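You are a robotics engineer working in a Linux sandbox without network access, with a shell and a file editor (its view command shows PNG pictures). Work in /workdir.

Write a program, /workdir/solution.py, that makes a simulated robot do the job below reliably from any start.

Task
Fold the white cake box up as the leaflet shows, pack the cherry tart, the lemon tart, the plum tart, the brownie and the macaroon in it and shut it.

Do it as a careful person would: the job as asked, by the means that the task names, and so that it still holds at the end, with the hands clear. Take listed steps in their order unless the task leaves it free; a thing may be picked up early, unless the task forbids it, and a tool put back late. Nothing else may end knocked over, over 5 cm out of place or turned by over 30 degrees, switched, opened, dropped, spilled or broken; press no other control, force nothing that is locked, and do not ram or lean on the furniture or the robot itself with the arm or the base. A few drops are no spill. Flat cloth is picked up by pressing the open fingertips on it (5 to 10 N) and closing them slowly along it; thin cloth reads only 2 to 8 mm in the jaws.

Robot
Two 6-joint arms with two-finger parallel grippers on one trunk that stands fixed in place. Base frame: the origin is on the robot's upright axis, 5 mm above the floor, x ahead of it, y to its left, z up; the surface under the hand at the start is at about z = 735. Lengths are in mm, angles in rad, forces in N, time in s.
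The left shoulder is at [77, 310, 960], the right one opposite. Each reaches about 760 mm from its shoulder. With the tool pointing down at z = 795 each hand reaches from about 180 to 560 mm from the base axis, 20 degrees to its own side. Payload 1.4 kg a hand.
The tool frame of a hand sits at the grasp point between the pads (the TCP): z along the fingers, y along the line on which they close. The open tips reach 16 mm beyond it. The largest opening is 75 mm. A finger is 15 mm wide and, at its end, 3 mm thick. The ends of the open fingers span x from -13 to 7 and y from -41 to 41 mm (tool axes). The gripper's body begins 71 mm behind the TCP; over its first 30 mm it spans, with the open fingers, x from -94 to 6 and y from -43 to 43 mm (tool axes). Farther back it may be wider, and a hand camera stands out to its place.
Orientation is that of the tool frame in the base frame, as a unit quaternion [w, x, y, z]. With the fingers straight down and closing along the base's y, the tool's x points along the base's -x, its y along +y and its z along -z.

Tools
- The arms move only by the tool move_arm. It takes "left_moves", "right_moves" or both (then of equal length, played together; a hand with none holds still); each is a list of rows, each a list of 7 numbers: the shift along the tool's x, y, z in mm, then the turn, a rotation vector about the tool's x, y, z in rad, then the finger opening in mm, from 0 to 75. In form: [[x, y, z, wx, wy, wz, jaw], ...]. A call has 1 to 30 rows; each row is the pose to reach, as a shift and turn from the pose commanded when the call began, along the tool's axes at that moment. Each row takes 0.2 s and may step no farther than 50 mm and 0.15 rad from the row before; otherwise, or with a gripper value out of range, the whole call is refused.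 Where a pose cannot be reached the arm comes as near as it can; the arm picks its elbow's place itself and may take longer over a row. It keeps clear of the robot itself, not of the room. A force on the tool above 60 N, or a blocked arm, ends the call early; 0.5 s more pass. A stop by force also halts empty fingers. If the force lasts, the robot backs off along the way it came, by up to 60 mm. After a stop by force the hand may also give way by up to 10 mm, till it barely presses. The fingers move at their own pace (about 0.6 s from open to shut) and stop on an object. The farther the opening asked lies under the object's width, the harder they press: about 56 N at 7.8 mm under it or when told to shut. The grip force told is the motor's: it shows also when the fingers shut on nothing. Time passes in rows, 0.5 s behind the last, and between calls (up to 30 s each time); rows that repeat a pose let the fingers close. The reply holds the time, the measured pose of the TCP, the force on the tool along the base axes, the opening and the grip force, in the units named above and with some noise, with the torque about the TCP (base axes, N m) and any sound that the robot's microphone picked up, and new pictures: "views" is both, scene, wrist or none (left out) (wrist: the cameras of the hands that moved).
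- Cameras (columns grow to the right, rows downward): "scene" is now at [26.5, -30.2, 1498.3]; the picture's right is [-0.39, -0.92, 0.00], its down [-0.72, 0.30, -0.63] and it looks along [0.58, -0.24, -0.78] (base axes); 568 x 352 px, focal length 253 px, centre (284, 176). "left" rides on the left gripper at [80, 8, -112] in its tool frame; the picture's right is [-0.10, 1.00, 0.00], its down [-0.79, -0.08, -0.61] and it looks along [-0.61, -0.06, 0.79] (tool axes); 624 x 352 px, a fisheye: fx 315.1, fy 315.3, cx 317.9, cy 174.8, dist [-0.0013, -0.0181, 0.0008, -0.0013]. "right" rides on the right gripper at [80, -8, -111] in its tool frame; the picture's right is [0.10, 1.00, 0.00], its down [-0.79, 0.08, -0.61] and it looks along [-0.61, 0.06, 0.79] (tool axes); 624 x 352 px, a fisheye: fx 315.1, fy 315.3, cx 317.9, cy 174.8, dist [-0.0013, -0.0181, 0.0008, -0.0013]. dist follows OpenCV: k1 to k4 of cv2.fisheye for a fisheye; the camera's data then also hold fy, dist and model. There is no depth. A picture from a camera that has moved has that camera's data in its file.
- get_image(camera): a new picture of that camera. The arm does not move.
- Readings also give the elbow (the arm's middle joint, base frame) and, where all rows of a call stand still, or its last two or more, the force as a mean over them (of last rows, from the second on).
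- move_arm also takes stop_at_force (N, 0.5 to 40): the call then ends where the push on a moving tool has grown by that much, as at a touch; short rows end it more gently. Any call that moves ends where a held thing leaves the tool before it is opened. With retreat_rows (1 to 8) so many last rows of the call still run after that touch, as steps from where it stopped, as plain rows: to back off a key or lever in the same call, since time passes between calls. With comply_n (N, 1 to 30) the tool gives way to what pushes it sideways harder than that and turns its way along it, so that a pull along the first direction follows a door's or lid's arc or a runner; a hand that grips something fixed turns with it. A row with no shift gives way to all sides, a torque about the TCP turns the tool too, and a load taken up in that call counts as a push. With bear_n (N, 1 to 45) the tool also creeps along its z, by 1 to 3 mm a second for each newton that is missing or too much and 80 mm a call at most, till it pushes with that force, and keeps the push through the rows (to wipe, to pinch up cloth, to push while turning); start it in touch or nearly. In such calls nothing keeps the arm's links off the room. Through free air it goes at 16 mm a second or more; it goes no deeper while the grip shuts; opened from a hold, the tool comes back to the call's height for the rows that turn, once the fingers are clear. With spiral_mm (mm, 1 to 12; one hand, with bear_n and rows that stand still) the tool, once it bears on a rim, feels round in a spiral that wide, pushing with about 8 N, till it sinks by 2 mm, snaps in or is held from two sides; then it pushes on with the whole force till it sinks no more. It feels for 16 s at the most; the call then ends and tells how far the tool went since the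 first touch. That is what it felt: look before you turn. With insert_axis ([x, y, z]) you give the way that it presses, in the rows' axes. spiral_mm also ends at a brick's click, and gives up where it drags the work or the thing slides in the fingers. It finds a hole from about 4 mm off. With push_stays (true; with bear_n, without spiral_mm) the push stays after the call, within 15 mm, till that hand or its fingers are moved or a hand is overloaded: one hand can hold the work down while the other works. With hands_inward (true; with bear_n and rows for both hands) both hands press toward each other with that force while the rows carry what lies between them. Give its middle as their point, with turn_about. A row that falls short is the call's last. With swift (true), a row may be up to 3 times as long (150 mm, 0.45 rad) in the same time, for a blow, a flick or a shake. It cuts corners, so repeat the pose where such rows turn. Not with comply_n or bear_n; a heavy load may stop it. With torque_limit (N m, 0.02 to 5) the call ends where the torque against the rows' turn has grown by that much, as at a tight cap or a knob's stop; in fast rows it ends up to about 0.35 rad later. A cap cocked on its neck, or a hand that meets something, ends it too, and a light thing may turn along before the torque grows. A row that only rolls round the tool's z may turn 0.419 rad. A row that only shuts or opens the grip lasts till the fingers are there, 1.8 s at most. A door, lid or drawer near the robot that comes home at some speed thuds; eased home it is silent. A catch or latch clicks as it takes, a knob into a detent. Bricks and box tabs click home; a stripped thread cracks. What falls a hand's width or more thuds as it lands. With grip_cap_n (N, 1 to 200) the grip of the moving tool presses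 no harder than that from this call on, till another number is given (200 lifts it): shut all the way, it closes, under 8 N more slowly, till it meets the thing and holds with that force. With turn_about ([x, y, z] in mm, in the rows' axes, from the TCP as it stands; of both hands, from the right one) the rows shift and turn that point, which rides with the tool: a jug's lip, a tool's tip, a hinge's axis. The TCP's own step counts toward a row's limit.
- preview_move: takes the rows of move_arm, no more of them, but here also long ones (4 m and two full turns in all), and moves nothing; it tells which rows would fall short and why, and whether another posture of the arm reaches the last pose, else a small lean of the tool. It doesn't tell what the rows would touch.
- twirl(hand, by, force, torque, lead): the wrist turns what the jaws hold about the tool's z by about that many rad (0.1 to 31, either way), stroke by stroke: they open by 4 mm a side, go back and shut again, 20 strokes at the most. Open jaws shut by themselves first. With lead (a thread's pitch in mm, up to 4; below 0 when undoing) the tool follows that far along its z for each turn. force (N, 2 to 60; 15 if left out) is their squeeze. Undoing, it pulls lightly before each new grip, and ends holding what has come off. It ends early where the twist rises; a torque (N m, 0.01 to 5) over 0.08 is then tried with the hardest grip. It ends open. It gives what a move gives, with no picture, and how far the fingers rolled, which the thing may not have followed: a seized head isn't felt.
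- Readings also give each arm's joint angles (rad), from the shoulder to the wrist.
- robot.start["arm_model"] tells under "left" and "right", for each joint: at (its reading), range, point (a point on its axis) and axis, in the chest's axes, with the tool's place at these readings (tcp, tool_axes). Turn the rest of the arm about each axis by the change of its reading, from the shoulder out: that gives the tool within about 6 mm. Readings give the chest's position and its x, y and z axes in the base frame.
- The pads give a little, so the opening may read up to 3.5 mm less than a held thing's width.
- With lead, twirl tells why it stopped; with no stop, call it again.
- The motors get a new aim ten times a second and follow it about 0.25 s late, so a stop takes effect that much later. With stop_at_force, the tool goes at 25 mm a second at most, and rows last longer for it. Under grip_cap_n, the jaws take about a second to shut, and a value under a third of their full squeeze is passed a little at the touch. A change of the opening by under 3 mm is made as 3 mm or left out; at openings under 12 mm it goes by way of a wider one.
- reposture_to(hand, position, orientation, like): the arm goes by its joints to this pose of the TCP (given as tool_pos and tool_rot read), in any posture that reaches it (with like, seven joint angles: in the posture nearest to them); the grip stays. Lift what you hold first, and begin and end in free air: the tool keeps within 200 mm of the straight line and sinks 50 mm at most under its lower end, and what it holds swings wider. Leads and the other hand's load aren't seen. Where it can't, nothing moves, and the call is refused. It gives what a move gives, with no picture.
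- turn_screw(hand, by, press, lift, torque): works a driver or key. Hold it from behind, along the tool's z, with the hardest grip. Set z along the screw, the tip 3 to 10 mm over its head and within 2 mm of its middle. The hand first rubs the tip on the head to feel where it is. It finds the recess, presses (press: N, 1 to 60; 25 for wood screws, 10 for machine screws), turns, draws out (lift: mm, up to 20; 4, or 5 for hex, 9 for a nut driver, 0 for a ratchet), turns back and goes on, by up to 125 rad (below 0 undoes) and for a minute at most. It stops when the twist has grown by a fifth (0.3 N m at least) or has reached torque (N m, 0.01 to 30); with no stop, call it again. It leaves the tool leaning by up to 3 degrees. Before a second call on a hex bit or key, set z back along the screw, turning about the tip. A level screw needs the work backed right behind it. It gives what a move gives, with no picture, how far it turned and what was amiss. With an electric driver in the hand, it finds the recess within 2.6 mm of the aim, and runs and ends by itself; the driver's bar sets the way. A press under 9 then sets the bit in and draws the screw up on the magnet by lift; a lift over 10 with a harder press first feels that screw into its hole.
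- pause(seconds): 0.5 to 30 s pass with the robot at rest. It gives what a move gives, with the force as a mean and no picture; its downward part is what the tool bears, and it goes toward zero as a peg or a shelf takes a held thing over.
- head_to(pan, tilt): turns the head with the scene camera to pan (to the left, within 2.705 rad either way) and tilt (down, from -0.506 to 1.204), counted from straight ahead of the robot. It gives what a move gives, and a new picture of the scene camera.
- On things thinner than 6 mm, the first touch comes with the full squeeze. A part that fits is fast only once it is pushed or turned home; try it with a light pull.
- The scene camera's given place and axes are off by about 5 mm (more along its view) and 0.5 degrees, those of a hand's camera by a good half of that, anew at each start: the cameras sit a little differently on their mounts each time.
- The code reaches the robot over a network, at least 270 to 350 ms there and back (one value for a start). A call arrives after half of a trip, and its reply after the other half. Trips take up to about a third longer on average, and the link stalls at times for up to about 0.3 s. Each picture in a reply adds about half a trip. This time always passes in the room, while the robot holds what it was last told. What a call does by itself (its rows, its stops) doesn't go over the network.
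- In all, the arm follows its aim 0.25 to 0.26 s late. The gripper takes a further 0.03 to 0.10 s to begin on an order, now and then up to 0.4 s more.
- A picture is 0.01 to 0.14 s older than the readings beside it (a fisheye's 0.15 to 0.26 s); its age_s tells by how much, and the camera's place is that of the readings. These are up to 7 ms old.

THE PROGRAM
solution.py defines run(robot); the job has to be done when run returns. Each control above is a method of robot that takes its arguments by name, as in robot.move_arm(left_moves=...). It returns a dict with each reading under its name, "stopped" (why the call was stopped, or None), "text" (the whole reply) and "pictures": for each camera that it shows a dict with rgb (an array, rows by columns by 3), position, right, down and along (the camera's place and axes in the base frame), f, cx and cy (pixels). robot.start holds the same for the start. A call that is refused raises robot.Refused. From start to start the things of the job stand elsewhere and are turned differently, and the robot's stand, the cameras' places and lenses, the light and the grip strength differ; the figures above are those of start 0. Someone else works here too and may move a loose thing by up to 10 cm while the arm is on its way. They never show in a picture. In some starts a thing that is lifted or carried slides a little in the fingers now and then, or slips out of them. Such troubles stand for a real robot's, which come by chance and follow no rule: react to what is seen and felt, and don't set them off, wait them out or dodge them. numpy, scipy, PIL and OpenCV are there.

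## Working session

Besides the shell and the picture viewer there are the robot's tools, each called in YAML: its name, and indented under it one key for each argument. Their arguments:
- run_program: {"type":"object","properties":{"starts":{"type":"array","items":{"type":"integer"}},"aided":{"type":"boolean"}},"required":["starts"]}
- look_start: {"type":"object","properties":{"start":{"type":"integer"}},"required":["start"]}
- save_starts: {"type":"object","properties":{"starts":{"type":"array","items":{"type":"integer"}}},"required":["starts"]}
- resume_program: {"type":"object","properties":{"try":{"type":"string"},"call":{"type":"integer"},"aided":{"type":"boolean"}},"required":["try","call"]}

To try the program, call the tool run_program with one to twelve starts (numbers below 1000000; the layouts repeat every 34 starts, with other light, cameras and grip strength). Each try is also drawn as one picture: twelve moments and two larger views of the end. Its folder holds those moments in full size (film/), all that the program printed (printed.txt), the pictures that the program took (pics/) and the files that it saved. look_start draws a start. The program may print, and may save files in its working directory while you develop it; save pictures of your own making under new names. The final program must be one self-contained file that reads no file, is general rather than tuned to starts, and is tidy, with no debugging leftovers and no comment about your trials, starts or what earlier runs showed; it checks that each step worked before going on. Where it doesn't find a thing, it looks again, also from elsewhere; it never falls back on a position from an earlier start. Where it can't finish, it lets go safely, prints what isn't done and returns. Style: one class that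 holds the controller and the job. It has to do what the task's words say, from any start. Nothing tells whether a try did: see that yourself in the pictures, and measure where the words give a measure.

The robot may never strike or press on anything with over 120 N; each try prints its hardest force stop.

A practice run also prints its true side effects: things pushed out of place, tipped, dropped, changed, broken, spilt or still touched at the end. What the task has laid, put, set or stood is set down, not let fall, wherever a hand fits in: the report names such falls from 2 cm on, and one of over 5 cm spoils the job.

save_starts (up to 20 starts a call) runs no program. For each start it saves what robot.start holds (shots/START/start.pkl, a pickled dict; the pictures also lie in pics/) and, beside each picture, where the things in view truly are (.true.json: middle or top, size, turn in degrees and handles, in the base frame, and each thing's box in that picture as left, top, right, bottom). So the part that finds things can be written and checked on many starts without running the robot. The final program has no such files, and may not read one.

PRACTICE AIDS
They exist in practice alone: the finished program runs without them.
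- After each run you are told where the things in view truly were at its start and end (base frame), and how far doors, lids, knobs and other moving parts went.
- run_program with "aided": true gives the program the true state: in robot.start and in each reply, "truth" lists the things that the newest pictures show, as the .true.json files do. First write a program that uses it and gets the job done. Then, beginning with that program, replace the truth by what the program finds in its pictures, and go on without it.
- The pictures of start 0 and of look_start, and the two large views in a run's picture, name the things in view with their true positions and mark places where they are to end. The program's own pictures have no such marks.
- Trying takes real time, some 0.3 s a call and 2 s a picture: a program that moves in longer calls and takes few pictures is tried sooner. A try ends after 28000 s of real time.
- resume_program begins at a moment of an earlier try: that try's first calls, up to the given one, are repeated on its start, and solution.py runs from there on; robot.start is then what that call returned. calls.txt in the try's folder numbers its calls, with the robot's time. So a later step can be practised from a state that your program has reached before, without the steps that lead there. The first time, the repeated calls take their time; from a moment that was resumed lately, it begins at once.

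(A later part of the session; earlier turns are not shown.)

```bash
cd /workdir; cat dev/p2_see.py dev/p3_survey.py
```

```text
    # ------------------------------------------------------------------ the box's model

    def box(self, x=None):
        return nudged(np.eye(4), np.r_[(self.x if x is None else x)[:5], 0]) @ pose(
            rotation(UP * (self.x if x is None else x)[5]))

    def angle(self, name):
        return self.x[CREASE[name]]

    def panel_poses(self, x=None):
        """Each panel's pose in the box frame."""
        x = self.x if x is None else x
        poses = {'floor': np.eye(4)}
        for name in NAMES[1:]:
            parent, point, away, _ = PANELS[name]
            point = np.array([*point, CARD / 2])
            R = rotation(np.array([away[1], -away[0], 0]) * np.radians(x[CREASE[name]]))
            poses[name] = poses[parent] @ pose(R, point - R @ point)
        return poses

    @staticmethod
    def carried(name):
        """Indices of a panel and of all that hang on it."""
        return [NAMES.index(name)] + [i for other in NAMES if PANELS[other][0] == name
                                      for i in CakeBoxPacker.carried(other)]

    @staticmethod
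    def rim_points():
        """Points round each panel: its index, u, v, the outward normal and the panel beyond (-1 at a cut edge)."""
        rows = []
        for index, name in enumerate(NAMES):
            for outline in [PANELS[name][3]] + SLOTS * (name == 'floor'):
                outline = np.array(outline, float)
                for a, b in zip(outline, np.roll(outline, -1, 0)):
                    count = int(np.linalg.norm(b - a) / 4 + .1)
                    normal = unit([b[1] - a[1], a[0] - b[0]])
                    points = a + np.outer((np.arange(count) + .5) / max(count, 1), b - a)
                    beyond = np.full(count, -1)
                    for i, other in enumerate(NAMES):
                        beyond[inside(PANELS[other][3], points + .5 * normal) & (i != index)] = i
                    rows += [(index, *point, *normal, i) for point, i in zip(points, beyond)]
        return np.array(rows)

    def visible_rims(self, eye, x):
        """The cut edges and outlining creases that an eye sees, in the box frame: panel index, point, normal, tangent."""
        poses = np.array(list(self.panel_poses(x).values()))
        eyes = np.array([apply(inverse(M), eye) for M in poses])
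        over = eyes[:, 2] > CARD / 2
        index, beyond = self.rims[:, [0, 5]].astype(int).T
        rims = self.rims[(beyond < 0) | (eyes[index, 2] < -5) & over[beyond]]
        index = rims[:, 0].astype(int)
        flat = np.c_[rims[:, 1:3], CARD * over[index]]
        sight = unit(eyes[index] - flat)
        facing = (sight[:, :2] * rims[:, 3:5]).sum(1) > 0
        points = np.einsum('nij,nj->ni', poses[index, :3, :3], flat) + poses[index, :3, 3]
        normals = np.einsum('nij,nj->ni', poses[index, :3, :3], np.c_[rims[:, 3:5], facing * (.5 - over[index]) * 2])
        seen = facing | (np.abs(sight[:, 2]) > .08)
        for i, name in enumerate(NAMES):
            local = apply(inverse(poses[i]), points)
            t = (eyes[i, 2] - CARD / 2) / (eyes[i, 2] - local[:, 2] + 1e-9)
            behind = np.flatnonzero((t > 0) & (t < .997) & (index != i) & seen)
            hits = eyes[i] + t[behind, None] * (local[behind] - eyes[i])
            seen[behind[inside(PANELS[name][3], hits)]] = False
        return index[seen], points[seen], normals[seen], np.cross(poses[index, :3, 2], normals)[seen]

    # ------------------------------------------------------------------ seeing

    def camera(self, name, picture, x=None):
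        """A camera's true pose."""
        x = self.x if x is None else x
        axes = np.transpose([picture['right'], picture['down'], picture['along']])
        told = pose(Rotation.from_matrix(axes).as_matrix(), picture['position'])
        if name == 'scene':
            return nudged(told, x[SLACK[name]])
        return self.tool(name, x) @ pose(p=self.mount[name]) @ inverse(self.read_tool(name)) @ told

    @staticmethod
    def hand_parts(jaw):
        """Convex parts of a hand, in its tool frame."""
        return [(FINGER + [0, jaw / 2, 0]) * [1, s, 1] for s in (1, -1)] + BODY

    def hidden(self, name, picture):
        """The pixels that the robot itself covers."""
        mask = np.zeros(picture['rgb'].shape[:2], np.uint8)
        to_camera = inverse(self.camera(name, picture))
        for hand in HANDS:
            parts = self.hand_parts(self.reading[hand + '_gripper_width'])
            parts = [apply(self.tool(hand), part) for part in (parts[:3] if hand == name else parts)]
            if hand != name:
                points = self.forward(hand, self.joints(hand))[2]
                ball = corners((-36, -36, -36), (36, 36, 36))
                parts += [np.vstack([a + ball, b + ball]) for a, b in zip(points[:-1], points[1:])]
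            for part in parts:
                part = apply(to_camera, part)
                share = np.linspace(0, 1, 4)[:, None, None, None]
                part = (part[:, None] * share + part[None] * (1 - share)).reshape(-1, 3)
                part = part[part[:, 2] > 20]
                if len(part) > 2:
                    pixels = np.clip(project(picture, part), -3000, 3000).astype(np.int32)
                    cv2.fillConvexPoly(mask, cv2.convexHull(pixels), 1)
        grow = 5 if name == 'scene' else 11
        return cv2.dilate(mask, np.ones((grow, grow), np.uint8)).astype(np.float32)

    @staticmethod
    def whiteness(picture):
        rgb = picture['rgb'].astype(np.float32)
        return np.log(cv2.GaussianBlur((rgb.min(2) + rgb.mean(2)) / 2, (0, 0), .7) + 60)

    def view_of_rims(self, name, picture, mask, x):
        """The rim points in a picture: panel index, base-frame point, pixel, outward pixel normal, weight."""
        camera, box = self.camera(name, picture, x), self.box(x)
        index, points, normals, tangents = self.visible_rims(apply(inverse(box), camera[:3, 3]), x)
        to_camera = inverse(camera) @ box
        local = apply(to_camera, points)
        pixels = project(picture, local)
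        along = project(picture, apply(to_camera, points + tangents)) - pixels
        across = unit(np.c_[along[:, 1], -along[:, 0]])
        across *= np.sign(((project(picture, apply(to_camera, points + normals)) - pixels) * across).sum(1))[:, None]
        keep = np.all((pixels > 3) & (pixels < np.array(mask.shape[::-1]) - 4), 1) & (unit(local)[:, 2] > .5)
        keep[keep] = mask[pixels[keep, 1].astype(int), pixels[keep, 0].astype(int)] == 0
        weight = np.minimum(1, np.linalg.norm(along, axis=1) * 4 / 3)
        return index[keep], apply(box, points[keep]), pixels[keep], across[keep], weight[keep]

    @staticmethod
    def edges_near(white, mask, pixels, across, reach):
        """For each pixel the way to the nearest good drop from card to background, and its strength."""
        steps = np.arange(-reach - 2, reach + 3.)
        line = pixels[:, None] + steps[None, :, None] * across[:, None]
        aside = 1.5 * np.c_[-across[:, 1], across[:, 0]][:, None]
        profile = (sample(white, line) + sample(white, line + aside) + sample(white, line - aside)) / 3
        drop = (profile[:, :-2] - profile[:, 2:]) * (sample(mask, line)[:, 1:-1] == 0)
        peak = (drop[:, 1:-1] >= drop[:, :-2]) & (drop[:, 1:-1] > drop[:, 2:])
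        merit = peak * np.minimum(drop[:, 1:-1], .2) * (1 - .5 * (steps[2:-2] / reach) ** 2)
        best, row = merit.argmax(1), np.arange(len(pixels))
        a, b, c = drop[row, best], drop[row, best + 1], drop[row, best + 2]
        way = steps[2:-2][best] + np.clip(.5 * (a - c) / (a - 2 * b + c - 1e-9), -.5, .5)
        return way, np.clip((b - .04) / .08, 0, 1) * (merit.max(1) > 0)

    def edge_jacobian(self, name, picture, x, index, points, pixels, across):
        """How far each rim pixel moves along its normal for each part of the state."""
        camera, box = self.camera(name, picture, x), self.box(x)
        to_camera = inverse(camera)
        slope = np.stack([((project(picture, apply(to_camera, points + .1 * e)) - pixels) * across).sum(1) * 10
                          for e in np.eye(3)], 1)
        J = np.zeros((len(points), len(x)))
        J[:, BOX] = np.c_[slope, np.cross(points - box[:3, 3], slope)]
        centre = camera[:3, 3] if name == 'scene' else self.tool(name, x)[:3, 3]
        J[:, SLACK[name]] = -np.c_[slope, np.cross(points - centre, slope)]
        if name != 'scene':
            J[:, OFFSETS[name]] = J[:, SLACK[name]] @ self.forward(name, self.joints(name))[1]
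        for crease, M in list(self.panel_poses(x).items())[1:]:
            _, point, away, _ = PANELS[crease]
            axis, point = (box @ M)[:3, :3] @ [away[1], -away[0], 0], apply(box @ M, [*point, CARD / 2])
            swing = (np.cross(axis, points - point) * slope).sum(1) * np.pi / 180
            J[:, CREASE[crease]] = swing * np.isin(index, self.carried(crease))
        return J

    def fit(self, views, x, reaches, skip=()):
        """Fits the state to the card's edges in the views, starting from x and leaving out the panels to skip.

        Returns the state, its covariance, and for each panel the weight of its rim that was found and in view.
        """
        prior = np.linalg.inv(self.P)
        tally = np.zeros((2, len(NAMES)))
        for reach in reaches:
            parts = []
            for name, picture, white, mask in views:
                index, points, pixels, across, weight = self.view_of_rims(name, picture, mask, x)
                if len(index):
                    near = max(2, reach // 3) if name == 'scene' else reach
                    way, strength = self.edges_near(white, mask, pixels, across, near)
                    J = self.edge_jacobian(name, picture, x, index, points, pixels, across)
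                    parts.append((J, way, strength, weight * ~np.isin(index, skip), index, np.full(len(way), near)))
            if not parts:
                return self.x, self.P, tally
            J, way, strength, weight, index, near = (np.concatenate(part) for part in zip(*parts))
            step = np.zeros(len(x))
            for share in (1, 1 / 2, 1 / 3, 1 / 4, 1 / 4):
                w = strength * weight / (1 + ((way - J @ step) / (share * near + .3)) ** 2) ** 2 / np.maximum(2, near / 2) ** 2
                information = J.T @ (J * w[:, None]) + prior
                step = np.linalg.solve(information, J.T @ (w * way) - prior @ (x - self.x))
            x = x + step
        found = (strength > .2) & (np.abs(way - J @ step) < 1.5)
        tally = np.array([np.bincount(index, weight * found, len(NAMES)), np.bincount(index, weight, len(NAMES))])
        return x, np.linalg.inv(information), tally

    def views(self, pictures):
        return [(name, picture, self.whiteness(picture), self.hidden(name, picture))
                for name, picture in pictures.items()]

    def loosen(self, shift=0., turn=0., **creases):
        """Tells the filter that the box may have slid, or that creases are near new angles: name=(angle, spread)."""
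        self.P[PLACE, PLACE] += np.array([shift, shift, np.radians(turn)]) ** 2
        for name, (angle, spread) in creases.items():
            i = CREASE[name]
            self.P[i] = self.P[:, i] = 0
            self.x[i], self.P[i, i] = angle, spread ** 2

    def scan(self, views, x, name):
        """The angle of a crease at which the edges of what it carries show best."""
        def merit(angle):
            trial, total = x.copy(), -((angle - x[CREASE[name]]) / 40) ** 2
            trial[CREASE[name]] = angle
            for camera, picture, white, mask in views:
                index, _, pixels, across, weight = self.view_of_rims(camera, picture, mask, trial)
                own = np.isin(index, self.carried(name))
                if own.any():
                    way, strength = self.edges_near(white, mask, pixels[own], across[own], 4)
                    total += weight[own] @ (strength * np.exp(-way ** 2 / (1.5 if camera == 'scene' else 6)) - .3)
            return total

        return max(np.arange(0., 111, 2), key=merit)

    @staticmethod
    def sound(tally):
        """Whether enough of the edges that should show were found."""
        return tally[0].sum() > max(25, .62 * tally[1].sum())

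    def see(self, reply, *changed):
        """Updates the filter from a reply's pictures, after the named creases have changed."""
        views = self.views(reply['pictures'])
        skip = [index for name in changed for index in self.carried(name)]
        self.loosen(4, 2)
        for name in NAMES[1:]:
            self.P[CREASE[name], CREASE[name]] += 2. * (self.angle(name) > FLAT)
        x, _, tally = self.fit(views, self.x, (24, 16, 10, 6, 4), skip)
        scene = [view for view in views if view[0] == 'scene']
        if scene and tally[0].sum() < .75 * tally[1].sum():
            self.loosen(50, 20)
            for start in self.likely_states(scene[0], self.x[5] + np.radians(np.arange(-45, 46, 3)))[:2]:
                start = self.fit(scene, start, (12, 6), skip)[0]
                other, _, count = self.fit(views, start, (12, 8, 6, 4), skip)
                if count.sum(1) @ [1, -.5] > tally.sum(1) @ [1, -.5]:
                    x, tally = other, count
        for name in changed:
            x[CREASE[name]] = self.scan(views, x, name)
            self.loosen(**{name: (x[CREASE[name]], 4)})
        x, P, tally = self.fit(views, x, (6, 4, 3))
        if not self.sound(tally):
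            raise Trouble('the box does not look as it should')
        self.x, self.P = x, P
        return tally

    @staticmethod
    def apex_near(picture, pixel, reach):
        """The end of the dark finger that points up towards this pixel, and its contrast."""
        left, top = np.round(pixel).astype(int) - reach
        grey = cv2.resize(picture['rgb'][top:top + 2 * reach + 8, left:left + 2 * reach + 1].astype(np.float32).mean(2), None,
                          fx=4, fy=4, interpolation=cv2.INTER_CUBIC)
        dark, light = np.percentile(grey[-12:], 8), np.percentile(grey[:4 * reach], 25)
        count, labels = cv2.connectedComponents((grey < (dark + light) / 2).astype(np.uint8))
        rows, columns = np.nonzero(labels == np.bincount(labels[-1], labels[-1] > 0, count).argmax())
        end = [columns[rows <= rows.min() + 8].mean() + .5, rows.min()]
        return np.array([left, top]) + np.array(end) / 4 - .5, (light - dark) * (rows.min() > 0)

    def find_fingertips(self, hand, picture):
        """Learns where the camera sits against the fingertips, from a picture of them over the white card."""
        self.mount[hand] = np.zeros(3)
        to_camera = inverse(self.camera(hand, picture)) @ self.tool(hand)
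        tips = np.array([[6.5, s * (self.reading[hand + '_gripper_width'] / 2 + 1.9), 16] for s in (1, -1)])
        pixels = project(picture, apply(to_camera, tips))
        seen, contrast = zip(*(self.apex_near(picture, self.apex_near(picture, pixel, 28)[0], 12) for pixel in pixels))
        J = np.stack([(project(picture, apply(to_camera, tips - e)) - pixels).ravel() for e in np.eye(3)], 1)
        off = (seen - pixels).ravel()
        mount = np.linalg.solve(J.T @ J + .04 * np.eye(3), J.T @ off)
        good = min(contrast) > 40 and np.abs(J @ mount - off).max() < 1.8 and np.abs(mount).max() < 15
        self.mount[hand] = mount * good
        return good

    def calibrate(self, hand):
        """Learns a hand's true pose from two looks at the box, before that hand first works."""
        if hand in self.calibrated:
            return
        self.park(OTHER[hand])
        found, brightest = False, self.robot.start['pictures'][hand]['rgb']
        spot = min(apply(self.box(), [[0, -110, 0], [0, 0, 0]]), key=lambda point: np.linalg.norm(point - PARKED[hand].pose[:3, 3]))
        looks = [(205, (0, 40, -40, 80, -80)), (260, (70, -70, 40, -40, 0)), (190, (-30, 30, 0)), (200, (30, 60, -60, 0))]
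        for count, (distance, rolls) in enumerate(looks):
            if found and count > 1:
                break
            reply = self.travel(hand, self.vantage(hand, spot, distance, rolls), 75., hold=2, views='both')
            brightest = np.maximum(brightest, reply['pictures'][hand]['rgb'])
            found = found or self.find_fingertips(hand, {**reply['pictures'][hand], 'rgb': brightest})
            self.see(reply)
        if not found:
            raise Trouble(f'the {hand} camera does not show its fingertips clearly')
        self.calibrated.add(hand)

    # ------------------------------------------------------------------ the table and what is on it

    def from_above(self, view, places, height):
        """A picture's colours at places on a level plane, and which of the places it shows."""
        name, picture, _, mask = view
        local = apply(inverse(self.camera(name, picture)), np.dstack([places, np.full(places.shape[:2], height)]))
        pixels = project(picture, local)
        shown = np.all((pixels > 1) & (pixels < np.array(mask.shape[::-1]) - 2), -1) & (unit(local)[..., 2] > .5)
        return sample(picture['rgb'].astype(np.float32), pixels), shown & (sample(mask, pixels) == 0)

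    def likely_states(self, view, yaws):
        """For each yaw the state in which the box's outline best matches the scene's edges, the best first."""
        rgb, shown = self.from_above(view, GRID, self.x[2] + CARD)
        slope = -np.dstack(np.gradient(self.whiteness({'rgb': rgb}))) * shown[..., None]
        slope = cv2.GaussianBlur(slope / np.maximum(np.linalg.norm(slope, axis=2, keepdims=True), .05), (0, 0), 1.)
        found = []
        for yaw in yaws:
            x = self.x.copy()
            x[5] = yaw
            eye, level = apply(inverse(self.box(x)), view[1]['position']), self.box(x)[:2, :3].T
            _, points, normals, _ = self.visible_rims(eye, x)
            points = eye + (points - eye) * (eye[2] - CARD) / (eye[2] - points[:, 2:])
            kernel = np.zeros((201, 201, 2), np.float32)
            np.add.at(kernel, tuple(np.clip(np.round(points @ level / CELL + 100), 0, 200).astype(int).T), normals @ level)
            match = sum(cv2.filter2D(slope[..., i], -1, kernel[..., i], borderType=cv2.BORDER_CONSTANT) for i in (0, 1))
            x[:2] = GRID.reshape(-1, 2)[match.argmax()]
            found.append((match.max() / len(points), x))
        return [x for _, x in sorted(found, key=lambda item: -item[0])]

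    def map_table(self, view):
        """Finds the table's top, the pastry board and whatever else stands on the table."""
        rgb, shown = self.from_above(view, GRID, self.x[2])
        blank = np.zeros(shown.shape, bool)
        blank[tuple(np.clip(cells(self.box_points())[:, ::-1].round(), 0, np.array(blank.shape) - 1).astype(int).T)] = True
        blank = grown(blank, 3)
        tint = np.log(cv2.GaussianBlur(rgb, (0, 0), .8) + 6)
        red, green, blue = np.moveaxis(tint - np.median(tint[blank & shown], 0), 2, 0)
        greenness = green - .7 * red - .3 * blue
        bare = opened((greenness > .5 * np.percentile(greenness[grown(blank, 8) & ~blank & shown], 65)) & shown, 2)
        bare &= largest_patch(grown(bare, 2) | blank)
        top = convex(bare)
        board = convex(largest_patch(opened((red - green > .15) & top, 2)))
        if not board.any():
            raise Trouble('the pastry board is not to be seen')
        standing = opened(top & shown & ~bare & ~blank & ~grown(board, 3), 6)
        self.table, self.free = depth(top), depth(~board & ~standing & (GRID[..., 0] > 130))
        foot = GRID[standing & grown(~standing, 1) & (GRID[..., 0] < 850)][::4]
        leaning_back = [[*place + .35 * z * unit(place), self.x[2] + z] for place in foot for z in range(10, 280, 30)]
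        self.scenery = {'standing': np.reshape(leaning_back, (-1, 3)),
                        'board': np.insert(GRID[::3, ::3][board[::3, ::3]], 2, self.x[2] + 36, 1)}

    def survey(self):
        """Parks the arms, finds the flat blank and maps the table, turning the head if need be."""
        self.move(speed=250, **{hand: [Way(self.forward(hand, q)[0], 75.) for q in np.linspace(
            self.joints(hand), self.solve(hand, PARKED[hand].pose), 12)] for hand in HANDS})
        for pan in (-.15, -.5, .25):
            views = self.views(self.call('head_to', pan=pan, tilt=1.)['pictures'])
            x, P, tally = self.fit(views, self.likely_states(views[0], np.radians(np.arange(0, 360, 3)))[0], (12, 9, 6, 6))
            if self.sound(tally):
                self.x, self.P = x, P
                self.map_table(views[0])
                self.calibrate('right')
                self.map_table(views[0])
                return
        raise Trouble('the flat box is not to be seen')
```

```bash
cd /workdir; cat dev/p4_fold.py
```

```text
    # ------------------------------------------------------------------ placing fingers at a crease

    def crease(self, name, along=0.):
        """A frame on the underside of a panel's crease: x along it, y away from the parent, z up from the parent."""
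        parent, point, away, _ = PANELS[name]
        R = np.array([[away[1], -away[0], 0], [*away, 0], UP]).T
        return self.box() @ self.panel_poses()[parent] @ pose(R, [*point, 0]) @ pose(p=[along, 0, 0])

    @staticmethod
    def fingertip(frame, stance, point, tilt, jaw, force=(0, 0), offset=0.):
        """The end of the fingers at a point (out, up) from a crease, exerting a force (out, up) there.

        The jaws close across the crease, and the tilt raises the outer finger. The offset tells how far
        outward from the middle of the jaws the point lies.
        """
        R = about([1, 0, 0], tilt)
        point, force = np.array([stance.along, *point]), frame[:3, 1:3] @ force
        M = (frame @ pose(R @ about([0, 1, 0], -stance.flip * stance.pitch), point + .1 * abs(stance.pitch) * R[:, 2])
             @ pose(np.diag([-stance.flip, stance.flip, -1.]), [0, -offset, 0]) @ pose(p=-TIP))
        return Way(M, float(np.clip(jaw, 0, 75)), np.r_[force, np.cross(apply(frame, point) - M[:3, 3], force)])

    def astride(self, frame, stance, inset, tilt, jaw, height=0., press=0.):
        """The inner fingertip on the card inside a crease, the outer one beyond it."""
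        return self.fingertip(frame, stance, (-inset - 2.5, CARD + height), tilt, jaw, (0, -press), -jaw / 2 - 2.5)

    @staticmethod
    def stances(hands, alongs, pitches):
        """All stances of these kinds, those from early in each list first."""
        stances = [Stance(*kind) for kind in product(hands, (1, -1), alongs, pitches)]
        return sorted(stances, key=lambda s: 3 * hands.index(s.hand) + .7 * alongs.index(s.along) + 2 * pitches.index(s.pitch))

    def hover(self, hand, make):
        """Brings a hand to the waypoint that make() gives and looks, till the box is seen to have stayed."""
        for _ in range(4):
            way = make()
            self.see(self.travel(hand, way.pose, way.jaw, hold=2, views='both', grip=200))
            if np.linalg.norm(gap(way.pose, make().pose) * [1, 1, .3, 100, 100, 100]) < 15:
                return
        raise Trouble('the box keeps moving')

    # ------------------------------------------------------------------ bending a flap against a braced finger

    def profile(self, name):
        """Length and angle of a flap out to the corner that a finger takes; how far out and up the flap reaches."""
        poses = self.panel_poses()
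        to_crease = inverse(self.crease(name)) @ self.box()
        chain = {'top': ('top', 'inner'), 'front': ('front', 'top', 'inner')}.get(name, (name,))
        ends = [apply(to_crease @ poses[part], [*(np.add(PANELS[part][1], LENGTH[part] * np.array(PANELS[part][2]))), CARD / 2])
                for part in chain]
        y, z = ends[int(name == 'top' or name == 'front' and self.angle(name) < FLAT)][1:] - [0, CARD / 2]
        return np.hypot(y, z), np.degrees(np.arctan2(z, y)), max(0., *(end[1] for end in ends)), max(end[2] for end in ends)

    @staticmethod
    def stroke(length, inset, start, target):
        """Tilts, jaw openings and flap angles of a stroke.

        The hand first rolls the flap up without sliding on its edge; if the flap is then steep enough
        to slide, the jaws close on to the target.
        """
        def edge(angle, tilt):
            """The opening at which the outer finger touches the flap, and how far up the finger its edge lies."""
            root = polar(CARD / 2, angle - 90 - tilt) + polar(inset + 2.5, -tilt) + polar(CARD / 2, -90 - tilt)
            end = root + polar(length, angle - tilt)
            at_tip = root[0] + (end[0] - root[0]) * np.clip(-root[1] / (end[1] - root[1] + 1e-9), 0, 1)
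            return max(end[0], at_tip if angle > 90 else 0) - 2.5, end[1]

        first = -np.degrees(np.arctan2(CARD, length + inset + 6)) if start < FLAT else 0.
        path, angle, grip = [], start, edge(start, first)[1]
        for tilt in np.linspace(first, TILT, 9):
            while angle < min(target, 88 + tilt) and edge(angle + .5, tilt)[1] <= grip:
                angle += .5
            path.append((tilt, edge(angle, tilt)[0], angle))
        if angle > TILT + 42 and start >= FLAT:
            path += [(TILT, edge(step, TILT)[0], step) for step in np.linspace(angle, target, int(abs(target - angle) / 9) + 2)[1:]]
        return path

    def flap_stance(self, name):
        frame, points = self.crease(name), self.obstacles(box=False)

        def room(stance):
            at = partial(self.astride, frame, stance, 36)
            ways = [self.astride(frame, stance, 22, -4, 75, press=PRESS), at(TILT, 18, press=PRESS),
                    at(TILT, 60, press=PRESS), at(0, 75, 75)]
            return self.room(stance.hand, ways, points)

        alongs = {'side': (0, -25, 25, -50, 50), 'wing': (0, -25, 25), 'flap': (0, -25, 25)}.get(name[:4], (0,))
        return self.roomiest(self.stances(('right', 'left'), alongs, (0, 12, -12, 22)), room)

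    def balance(self, hand, at, tilt):
        """Rolls the pressing hand till both fingertips bear on what is under them."""
        step, last = 1.8, 0
        for _ in range(6):
            force, moment = self.reading[hand + '_ft_force'][2], 1000 * np.array(self.reading[hand + '_moment'])
            axis = unit(gap(at(0, 75).pose, at(10, 75).pose)[3:])
            off = moment @ axis / (75 * max(force, 10)) + .07
            step /= 2 if off * last < 0 else 1
            if abs(off) < .2 or step < .4:
                break
            tilt, last = tilt + step * np.clip(off, -.6, .6), off
            self.move(**{hand: [at(tilt, 75, press=PRESS)]}, hold=1)
        return tilt

    def bend(self, name, stance, target):
        """One stroke on a flap, which stays held. Returns the angle planned and the maker of the waypoints."""
        def plan():
            length, start, extent, height = self.profile(name)
            inset = min(36., 68 - extent)
            path = self.stroke(length, inset, max(0., start), target + start - self.angle(name))
            at = partial(self.astride, self.crease(name), stance, inset)
            return path, at, at(0, 75, max(height + 20, 58))

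        hand = stance.hand
        if np.linalg.norm(gap(self.goal[hand].pose, plan()[2].pose) * [1, 1, .3, 100, 100, 100]) > 25:
            self.hover(hand, lambda: plan()[2])
        path, at, above = plan()
        tilt = 1.3 * path[0][0]
        ways = [above, at(tilt, 75, 5), at(tilt, 75, -1)._replace(speed=30), at(tilt, 75, press=PRESS)]
        ways = [way._replace(speed=way.speed or 100) for way in ways]
        if tilt:
            self.move(**{hand: ways}, hold=1)
            tilt, ways = self.balance(hand, at, tilt), []
        _, last_jaw, last_angle = path[-1]
        through = last_angle > TILT + 42
        for step, jaw, angle in [(tilt, *path[0][1:])] * 4 + path[1:]:
            pinch = jaw - 9 * (angle < last_angle - 5 or not through)
            ways.append(at(step, jaw, press=PRESS)._replace(jaw=float(np.clip(pinch, last_jaw * through, 75))))
        self.move(**{hand: ways}, speed=45, hold=8 if through else 1, grip=13)
        return last_angle - path[0][2] + self.angle(name), at

    def unbend(self, hand, at, height):
        """Lets a bent flap go, rises and takes pictures."""
        jaw = self.reading[hand + '_gripper_width']
        ways = [at(TILT - 4, min(jaw + 15, 75), press=PRESS), at(TILT / 2, min(max(jaw + 15, 65), 75), press=PRESS / 2),
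                at(0, 75, press=8), at(0, 75, 3), at(0, 75, height)]
        return self.move(**{hand: ways}, speed=90, hold=2, grip=200, views='both')

    def fold_flap(self, name, stance):
        """Strokes a flap till it is seen to rest steeply enough."""
        target, enough = FOLDS[name.rstrip('RL')]
        self.calibrate(stance.hand)
        self.park(OTHER[stance.hand])
        for _ in range(6):
            if self.angle(name) < enough:
                reached, at = self.bend(name, stance, target)
                reply = self.unbend(stance.hand, at, 90 if name == 'front' else 65)
                self.loosen(**{name: (max(self.angle(name), SET * (min(reached, 145) - FLEX)), 8)})
                self.see(reply, name)
        if self.angle(name) < enough:
            raise Trouble('a flap springs back too far')

    # ------------------------------------------------------------------ holding the card down

    def holding(self, hold, height=0., press=0.):
        """Both open fingertips on the card, or at a height above it."""
        frame = self.box() @ pose(about(UP, hold.heading), [hold.u, hold.v, CARD])
        return self.fingertip(frame, Stance(hold.hand, -1, 0, hold.pitch), (0, height), 0, 75, (0, -press))

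    def hold_down(self, hold):
        at = partial(self.holding, hold)
        self.hover(hold.hand, lambda: at(65))
        self.move(**{hold.hand: [at(65), at(6), at(-1)._replace(speed=30), at(0, PRESS)]}, speed=100, hold=1)

    def lift_off(self, hand):
        """Stops pressing, opens the jaws if they grip, and parks the hand."""
        way, width = self.goal[hand], self.reading[hand + '_gripper_width']
        jaw = min(width + 18, 75.) if width > 3 else way.jaw
        if way.push.any() or jaw > way.jaw + 3:
            self.move(**{hand: [way._replace(jaw=jaw), way._replace(jaw=jaw, push=way.push / 6), Way(way.pose, jaw)]}, hold=1)
        self.park(hand)

    # ------------------------------------------------------------------ the ears

    def ear_ways(self, name, stance):
        """The back of the inner finger hooks the ear round, the jaws pinch it to its side wall and let it go."""
        side = PANELS[name][0]
        frame, sense = self.crease(side), -np.prod(np.sign(PANELS[name][1]))
        flare = LENGTH[side] * np.cos(np.radians(np.clip(self.angle(side), 75, 90)))

        def at(inner, outer, beyond, height=12):
            return self.astride(frame, stance._replace(along=sense * (83.2 + beyond)), inner, 0, inner + outer, height)

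        pinch = 6.5 if name.startswith('bear') else 22.5
        path = finer([(-17 - flare, 29 + flare, 36), (2 - flare, 10 + flare, 36), (20, 10 + flare, 30), (33, 9 + flare, 5),
                      (28, 4, -18), (pinch, 1.5, -28)], 3)
        away = finer([path[-1], (30, 2, -24), (52, 2, -20)], 3)
        return (at(*path[0], 62), [at(*point) for point in path],
                [at(*point) for point in away] + [at(52, 16, -20), at(52, 16, -20, 62), at(37, 38, 5, 75)])

    def ear_stances(self, name):
        """A stance at the ear for one hand, and a hold on the card for the other."""
        points, ways, holds = self.obstacles(box=False), {}, {}
        aside = -45 * np.sign(PANELS[name][1][0])
        places = {'left': (-60, -115) if name.startswith('bear') else (-162,),
                  'right': (190,) if name.startswith('bear') else (60, 115)}
        for hand, heading in zip(HANDS, (-90, 90)):
            options = [Hold(hand, u, v, heading + turn, pitch)
                       for pitch, u, v, turn in product((38, 25), (0, aside), places[hand], (0, -30, 30)) if v > -160 or not turn]
            holds[OTHER[hand]] = options
        alone, chosen = {}, {}

        def hold_room(stance, hold):
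            held = self.holding(hold, 0, PRESS)
            if hold not in alone:
                alone[hold] = self.room(hold.hand, [held, self.holding(hold, 65)], points)
            return min(alone[hold], self.room(stance.hand, ways[stance], points, held) - 8) if alone[hold] > 0 else alone[hold]

        def room(stance):
            above, sweep, away = self.ear_ways(name, stance)
            ways[stance] = [away[-3], away[-1], *sweep[::5], above]
            least = self.room(stance.hand, ways[stance], points)
            if least > 0:
                least, chosen[stance] = self.roomiest(holds[stance.hand], partial(hold_room, stance))
            return least

        least, stance = self.roomiest(self.stances(('right', 'left'), [0], (20, 10, 30, 0)), room)
        return least, (chosen.get(stance), stance)

    def fold_ear(self, name, choice):
        hold, stance = choice
        hand, enough = stance.hand, 85 if name.startswith('bear') else 66
        for each in HANDS:
            self.calibrate(each)
        self.park(hand)
        self.hold_down(hold)
        for _ in range(3):
            if self.angle(name) < enough:
                self.hover(hand, lambda: self.ear_ways(name, stance)[0])
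                above, sweep, away = self.ear_ways(name, stance)
                self.move(**{hand: [above] + sweep}, speed=60, hold=5, grip=10)
                reply = self.move(**{hand: away}, speed=80, hold=2, grip=200, views='both')
                self.loosen(**{name: (enough + 8, 8)})
                self.see(reply, PANELS[name][0], name)
        if self.angle(name) < enough:
            raise Trouble('an ear springs back too far')
        self.park(hand)
        self.lift_off(hold.hand)

    # ------------------------------------------------------------------ the front wall

    def roll_ways(self, stance):
        """With the outer fingertip braced on the table before the wall, the inner finger rolls the inner wall over."""
        frame = self.crease('front')

        def at(lean, jaw, height=0., press=0., out=8.5):
            return self.fingertip(frame, stance, (out, height), -lean, jaw, (0, -press), jaw / 2 + 2.5)

        path = finer([(56, 75), (48, 67), (40, 57), (32, 47), (25, 37), (18, 27), (15, 20)], 3)
        return (at(56, 75, 40, out=62), [at(56, 75, 8), at(56, 75, -1)._replace(speed=30), at(56, 75, press=20)],
                [at(*point, press=20) for point in path])

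    def upright(self, stance):
        """The room and the stance for the same hand when it stands upright over the front wall."""
        return self.roomiest([stance._replace(pitch=stance.pitch + more) for more in (0, 8, 16, 24)], lambda option: min(
            self.ease(stance.hand, self.fingertip(self.crease('front'), option, (-4, z), 0, 40)) for z in (4, 70)))

    def roll_stances(self):
        """Stances of the hand that holds the front wall up and of the one that rolls the inner wall over."""
        frame, points = self.crease('front'), self.obstacles(box=False)

        def room(pair):
            holder, roller = pair
            at = partial(self.astride, frame, holder, 34)
            held = at(TILT + 4, 52, press=PRESS)
            least = self.room(holder.hand, [held, at(0, 75, press=PRESS), at(0, 75, 90)], points)
            if least < 0:
                return least
            above, _, roll = self.roll_ways(roller)
            return min(least, self.room(roller.hand, [above, *roll[::9]], points, held), self.upright(roller)[0])

        return self.roomiest([(holder, roller) for roller in self.stances(['left'], (45, -45), (0, 12, 24))
                              for holder in self.stances(['right'], [-50 * np.sign(roller.along)], (12, 0, 22))], room)

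    def roll_over(self, pair):
        holder, roller = pair
        hand = roller.hand
        if self.angle('inner') > 75:
            return
        self.park(hand)
        _, held = self.bend('front', holder, FOLDS['front'][0])
        self.loosen(front=(82, 6), fearR=(93, 6), fearL=(93, 6))
        above = self.roll_ways(roller)[0]
        self.see(self.travel(hand, above.pose, 75., hold=2, views='both'), 'front', 'top')
        if self.angle('front') < 68:
            raise Trouble('the front wall is not held up')
        above, land, roll = self.roll_ways(roller)
        self.move(**{hand: [above] + land}, speed=80, hold=1)
        self.move(**{hand: roll}, speed=35, hold=3, grip=13)
        self.move(**{holder.hand: [held(TILT, 68, press=PRESS), held(TILT, 68, press=6), held(TILT, 68, 4), held(TILT, 68, 70)]},
                  speed=80, grip=200)
        self.loosen(front=(89, 2), top=(78, 5), inner=(101, 5), sideR=(89, 2), sideL=(89, 2), fearR=(90, 1), fearL=(90, 1))
        self.park(holder.hand)
        at = partial(self.fingertip, self.crease('front'), self.upright(roller)[1])
        self.move(**{hand: [at((-10, 4), -2, 18, (0, -6)), at((-10, 7), 0, 18)]}, speed=40, hold=1)
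        self.move(**{hand: [at((-5, 8), 0, 0)]}, hold=5, grip=200)
        closed = self.reading[hand + '_gripper_width'] < 18
        reply = self.move(**{hand: [at((-5, 8), 0, 40)] * 3 + [at((-5, 70), 0, 40)]}, speed=80, hold=2, views='both')
        self.see(reply, *(() if closed else ('front', 'inner')))
        if not closed:
            raise Trouble('the inner wall did not go down')

    def press_ways(self, hold):
        """Both fingertips press the top of the double wall down."""
        at = partial(self.holding, hold)
        return [at(72), at(47), at(41)._replace(speed=25), *[at(41, 28)] * 3, at(41), at(72)]

    def squeeze_ways(self, stance):
        """The jaws squeeze the double wall, bear down on it and rock it."""
        at = partial(self.fingertip, self.crease('front'), stance)
        low, high = (-3.4, 8), (-3.4, 70)
        return [at(high, 0, 40), at(low, 0, 40), *[at(low, 0, 0)] * 6, *(at(low, tilt, 0, (0, -20)) for tilt in (0, 10, 10, 10, 0)),
                at(low, 0, 0), *[at(low, 0, 40)] * 3, at(high, 0, 40)]

    def lock_stances(self):
        points = self.obstacles(box=False)
        kinds = {self.press_ways: [Hold(hand, 0, -81.5, heading, pitch) for pitch in (10, 20, 30) for hand in HANDS for heading in (-90, 90)],
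                 self.squeeze_ways: self.stances(HANDS, [0], (0, 12, 24))}
        best = {ways: self.roomiest(options, lambda option: self.room(option.hand, ways(option)[::4], points))
                for ways, options in kinds.items()}
        return min(room for room, _ in best.values()), [(ways, option) for ways, (_, option) in best.items()]

    def lock(self, choices):
        """Works the double wall till both its tabs have been heard to click."""
        for ways, option in choices * 2:
            if self.clicks < 2:
                self.park(OTHER[option.hand])
                self.hover(option.hand, lambda: ways(option)[0])
                self.see(self.move(**{option.hand: ways(option)}, speed=70, hold=2, views='both'))
        if self.clicks < 2:
            raise Trouble('the tabs did not click home')

    # ------------------------------------------------------------------ the back wall

    def raise_ways(self, stance):
        """A shut fingertip gets under the far end of the lid, swings it up about the back crease and lets it back."""
        at = partial(self.fingertip, self.crease('back'), stance, tilt=-50, jaw=0)
        path = finer([(236, 2.2), (208, 2.5), (205, 30), (180, 60), (180, 91), (180, 91), (180, 58), (190, 24)], 5)
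        return [at((240, 60))] + [at(polar(*point)) for point in path] + [at((245, 75))]

    def raise_stances(self):
        points = self.obstacles(box=False)
        least, stance = self.roomiest(self.stances(['right'], (0, 30, -30), (12, 0, 24)),
                                      lambda option: self.room('right', self.raise_ways(option)[::5], points))
        if least < 0:
            return least, None
        upright = self.raise_ways(stance)[21]
        holds = [Hold('left', 0, v, heading, 28) for v in (30, 0) for heading in (-90, -60, -30)]
        own, hold = self.roomiest(holds, lambda option: self.room(
            'left', [self.holding(option, 0, PRESS), self.holding(option, 65)], points, upright))
        return min(least, own), (hold, stance)

    def raise_back(self, choice):
        hold, stance = choice
        self.park('right')
        self.hold_down(hold)
        self.hover('right', lambda: self.raise_ways(stance)[0])
        reply = self.move(right=self.raise_ways(stance), speed=80, hold=2, views='both')
        self.loosen(back=(38, 8))
        self.see(reply, 'back')
        if self.angle('back') < 22:
            raise Trouble('the back wall did not come up')
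        self.park('right')
        self.lift_off('left')
```

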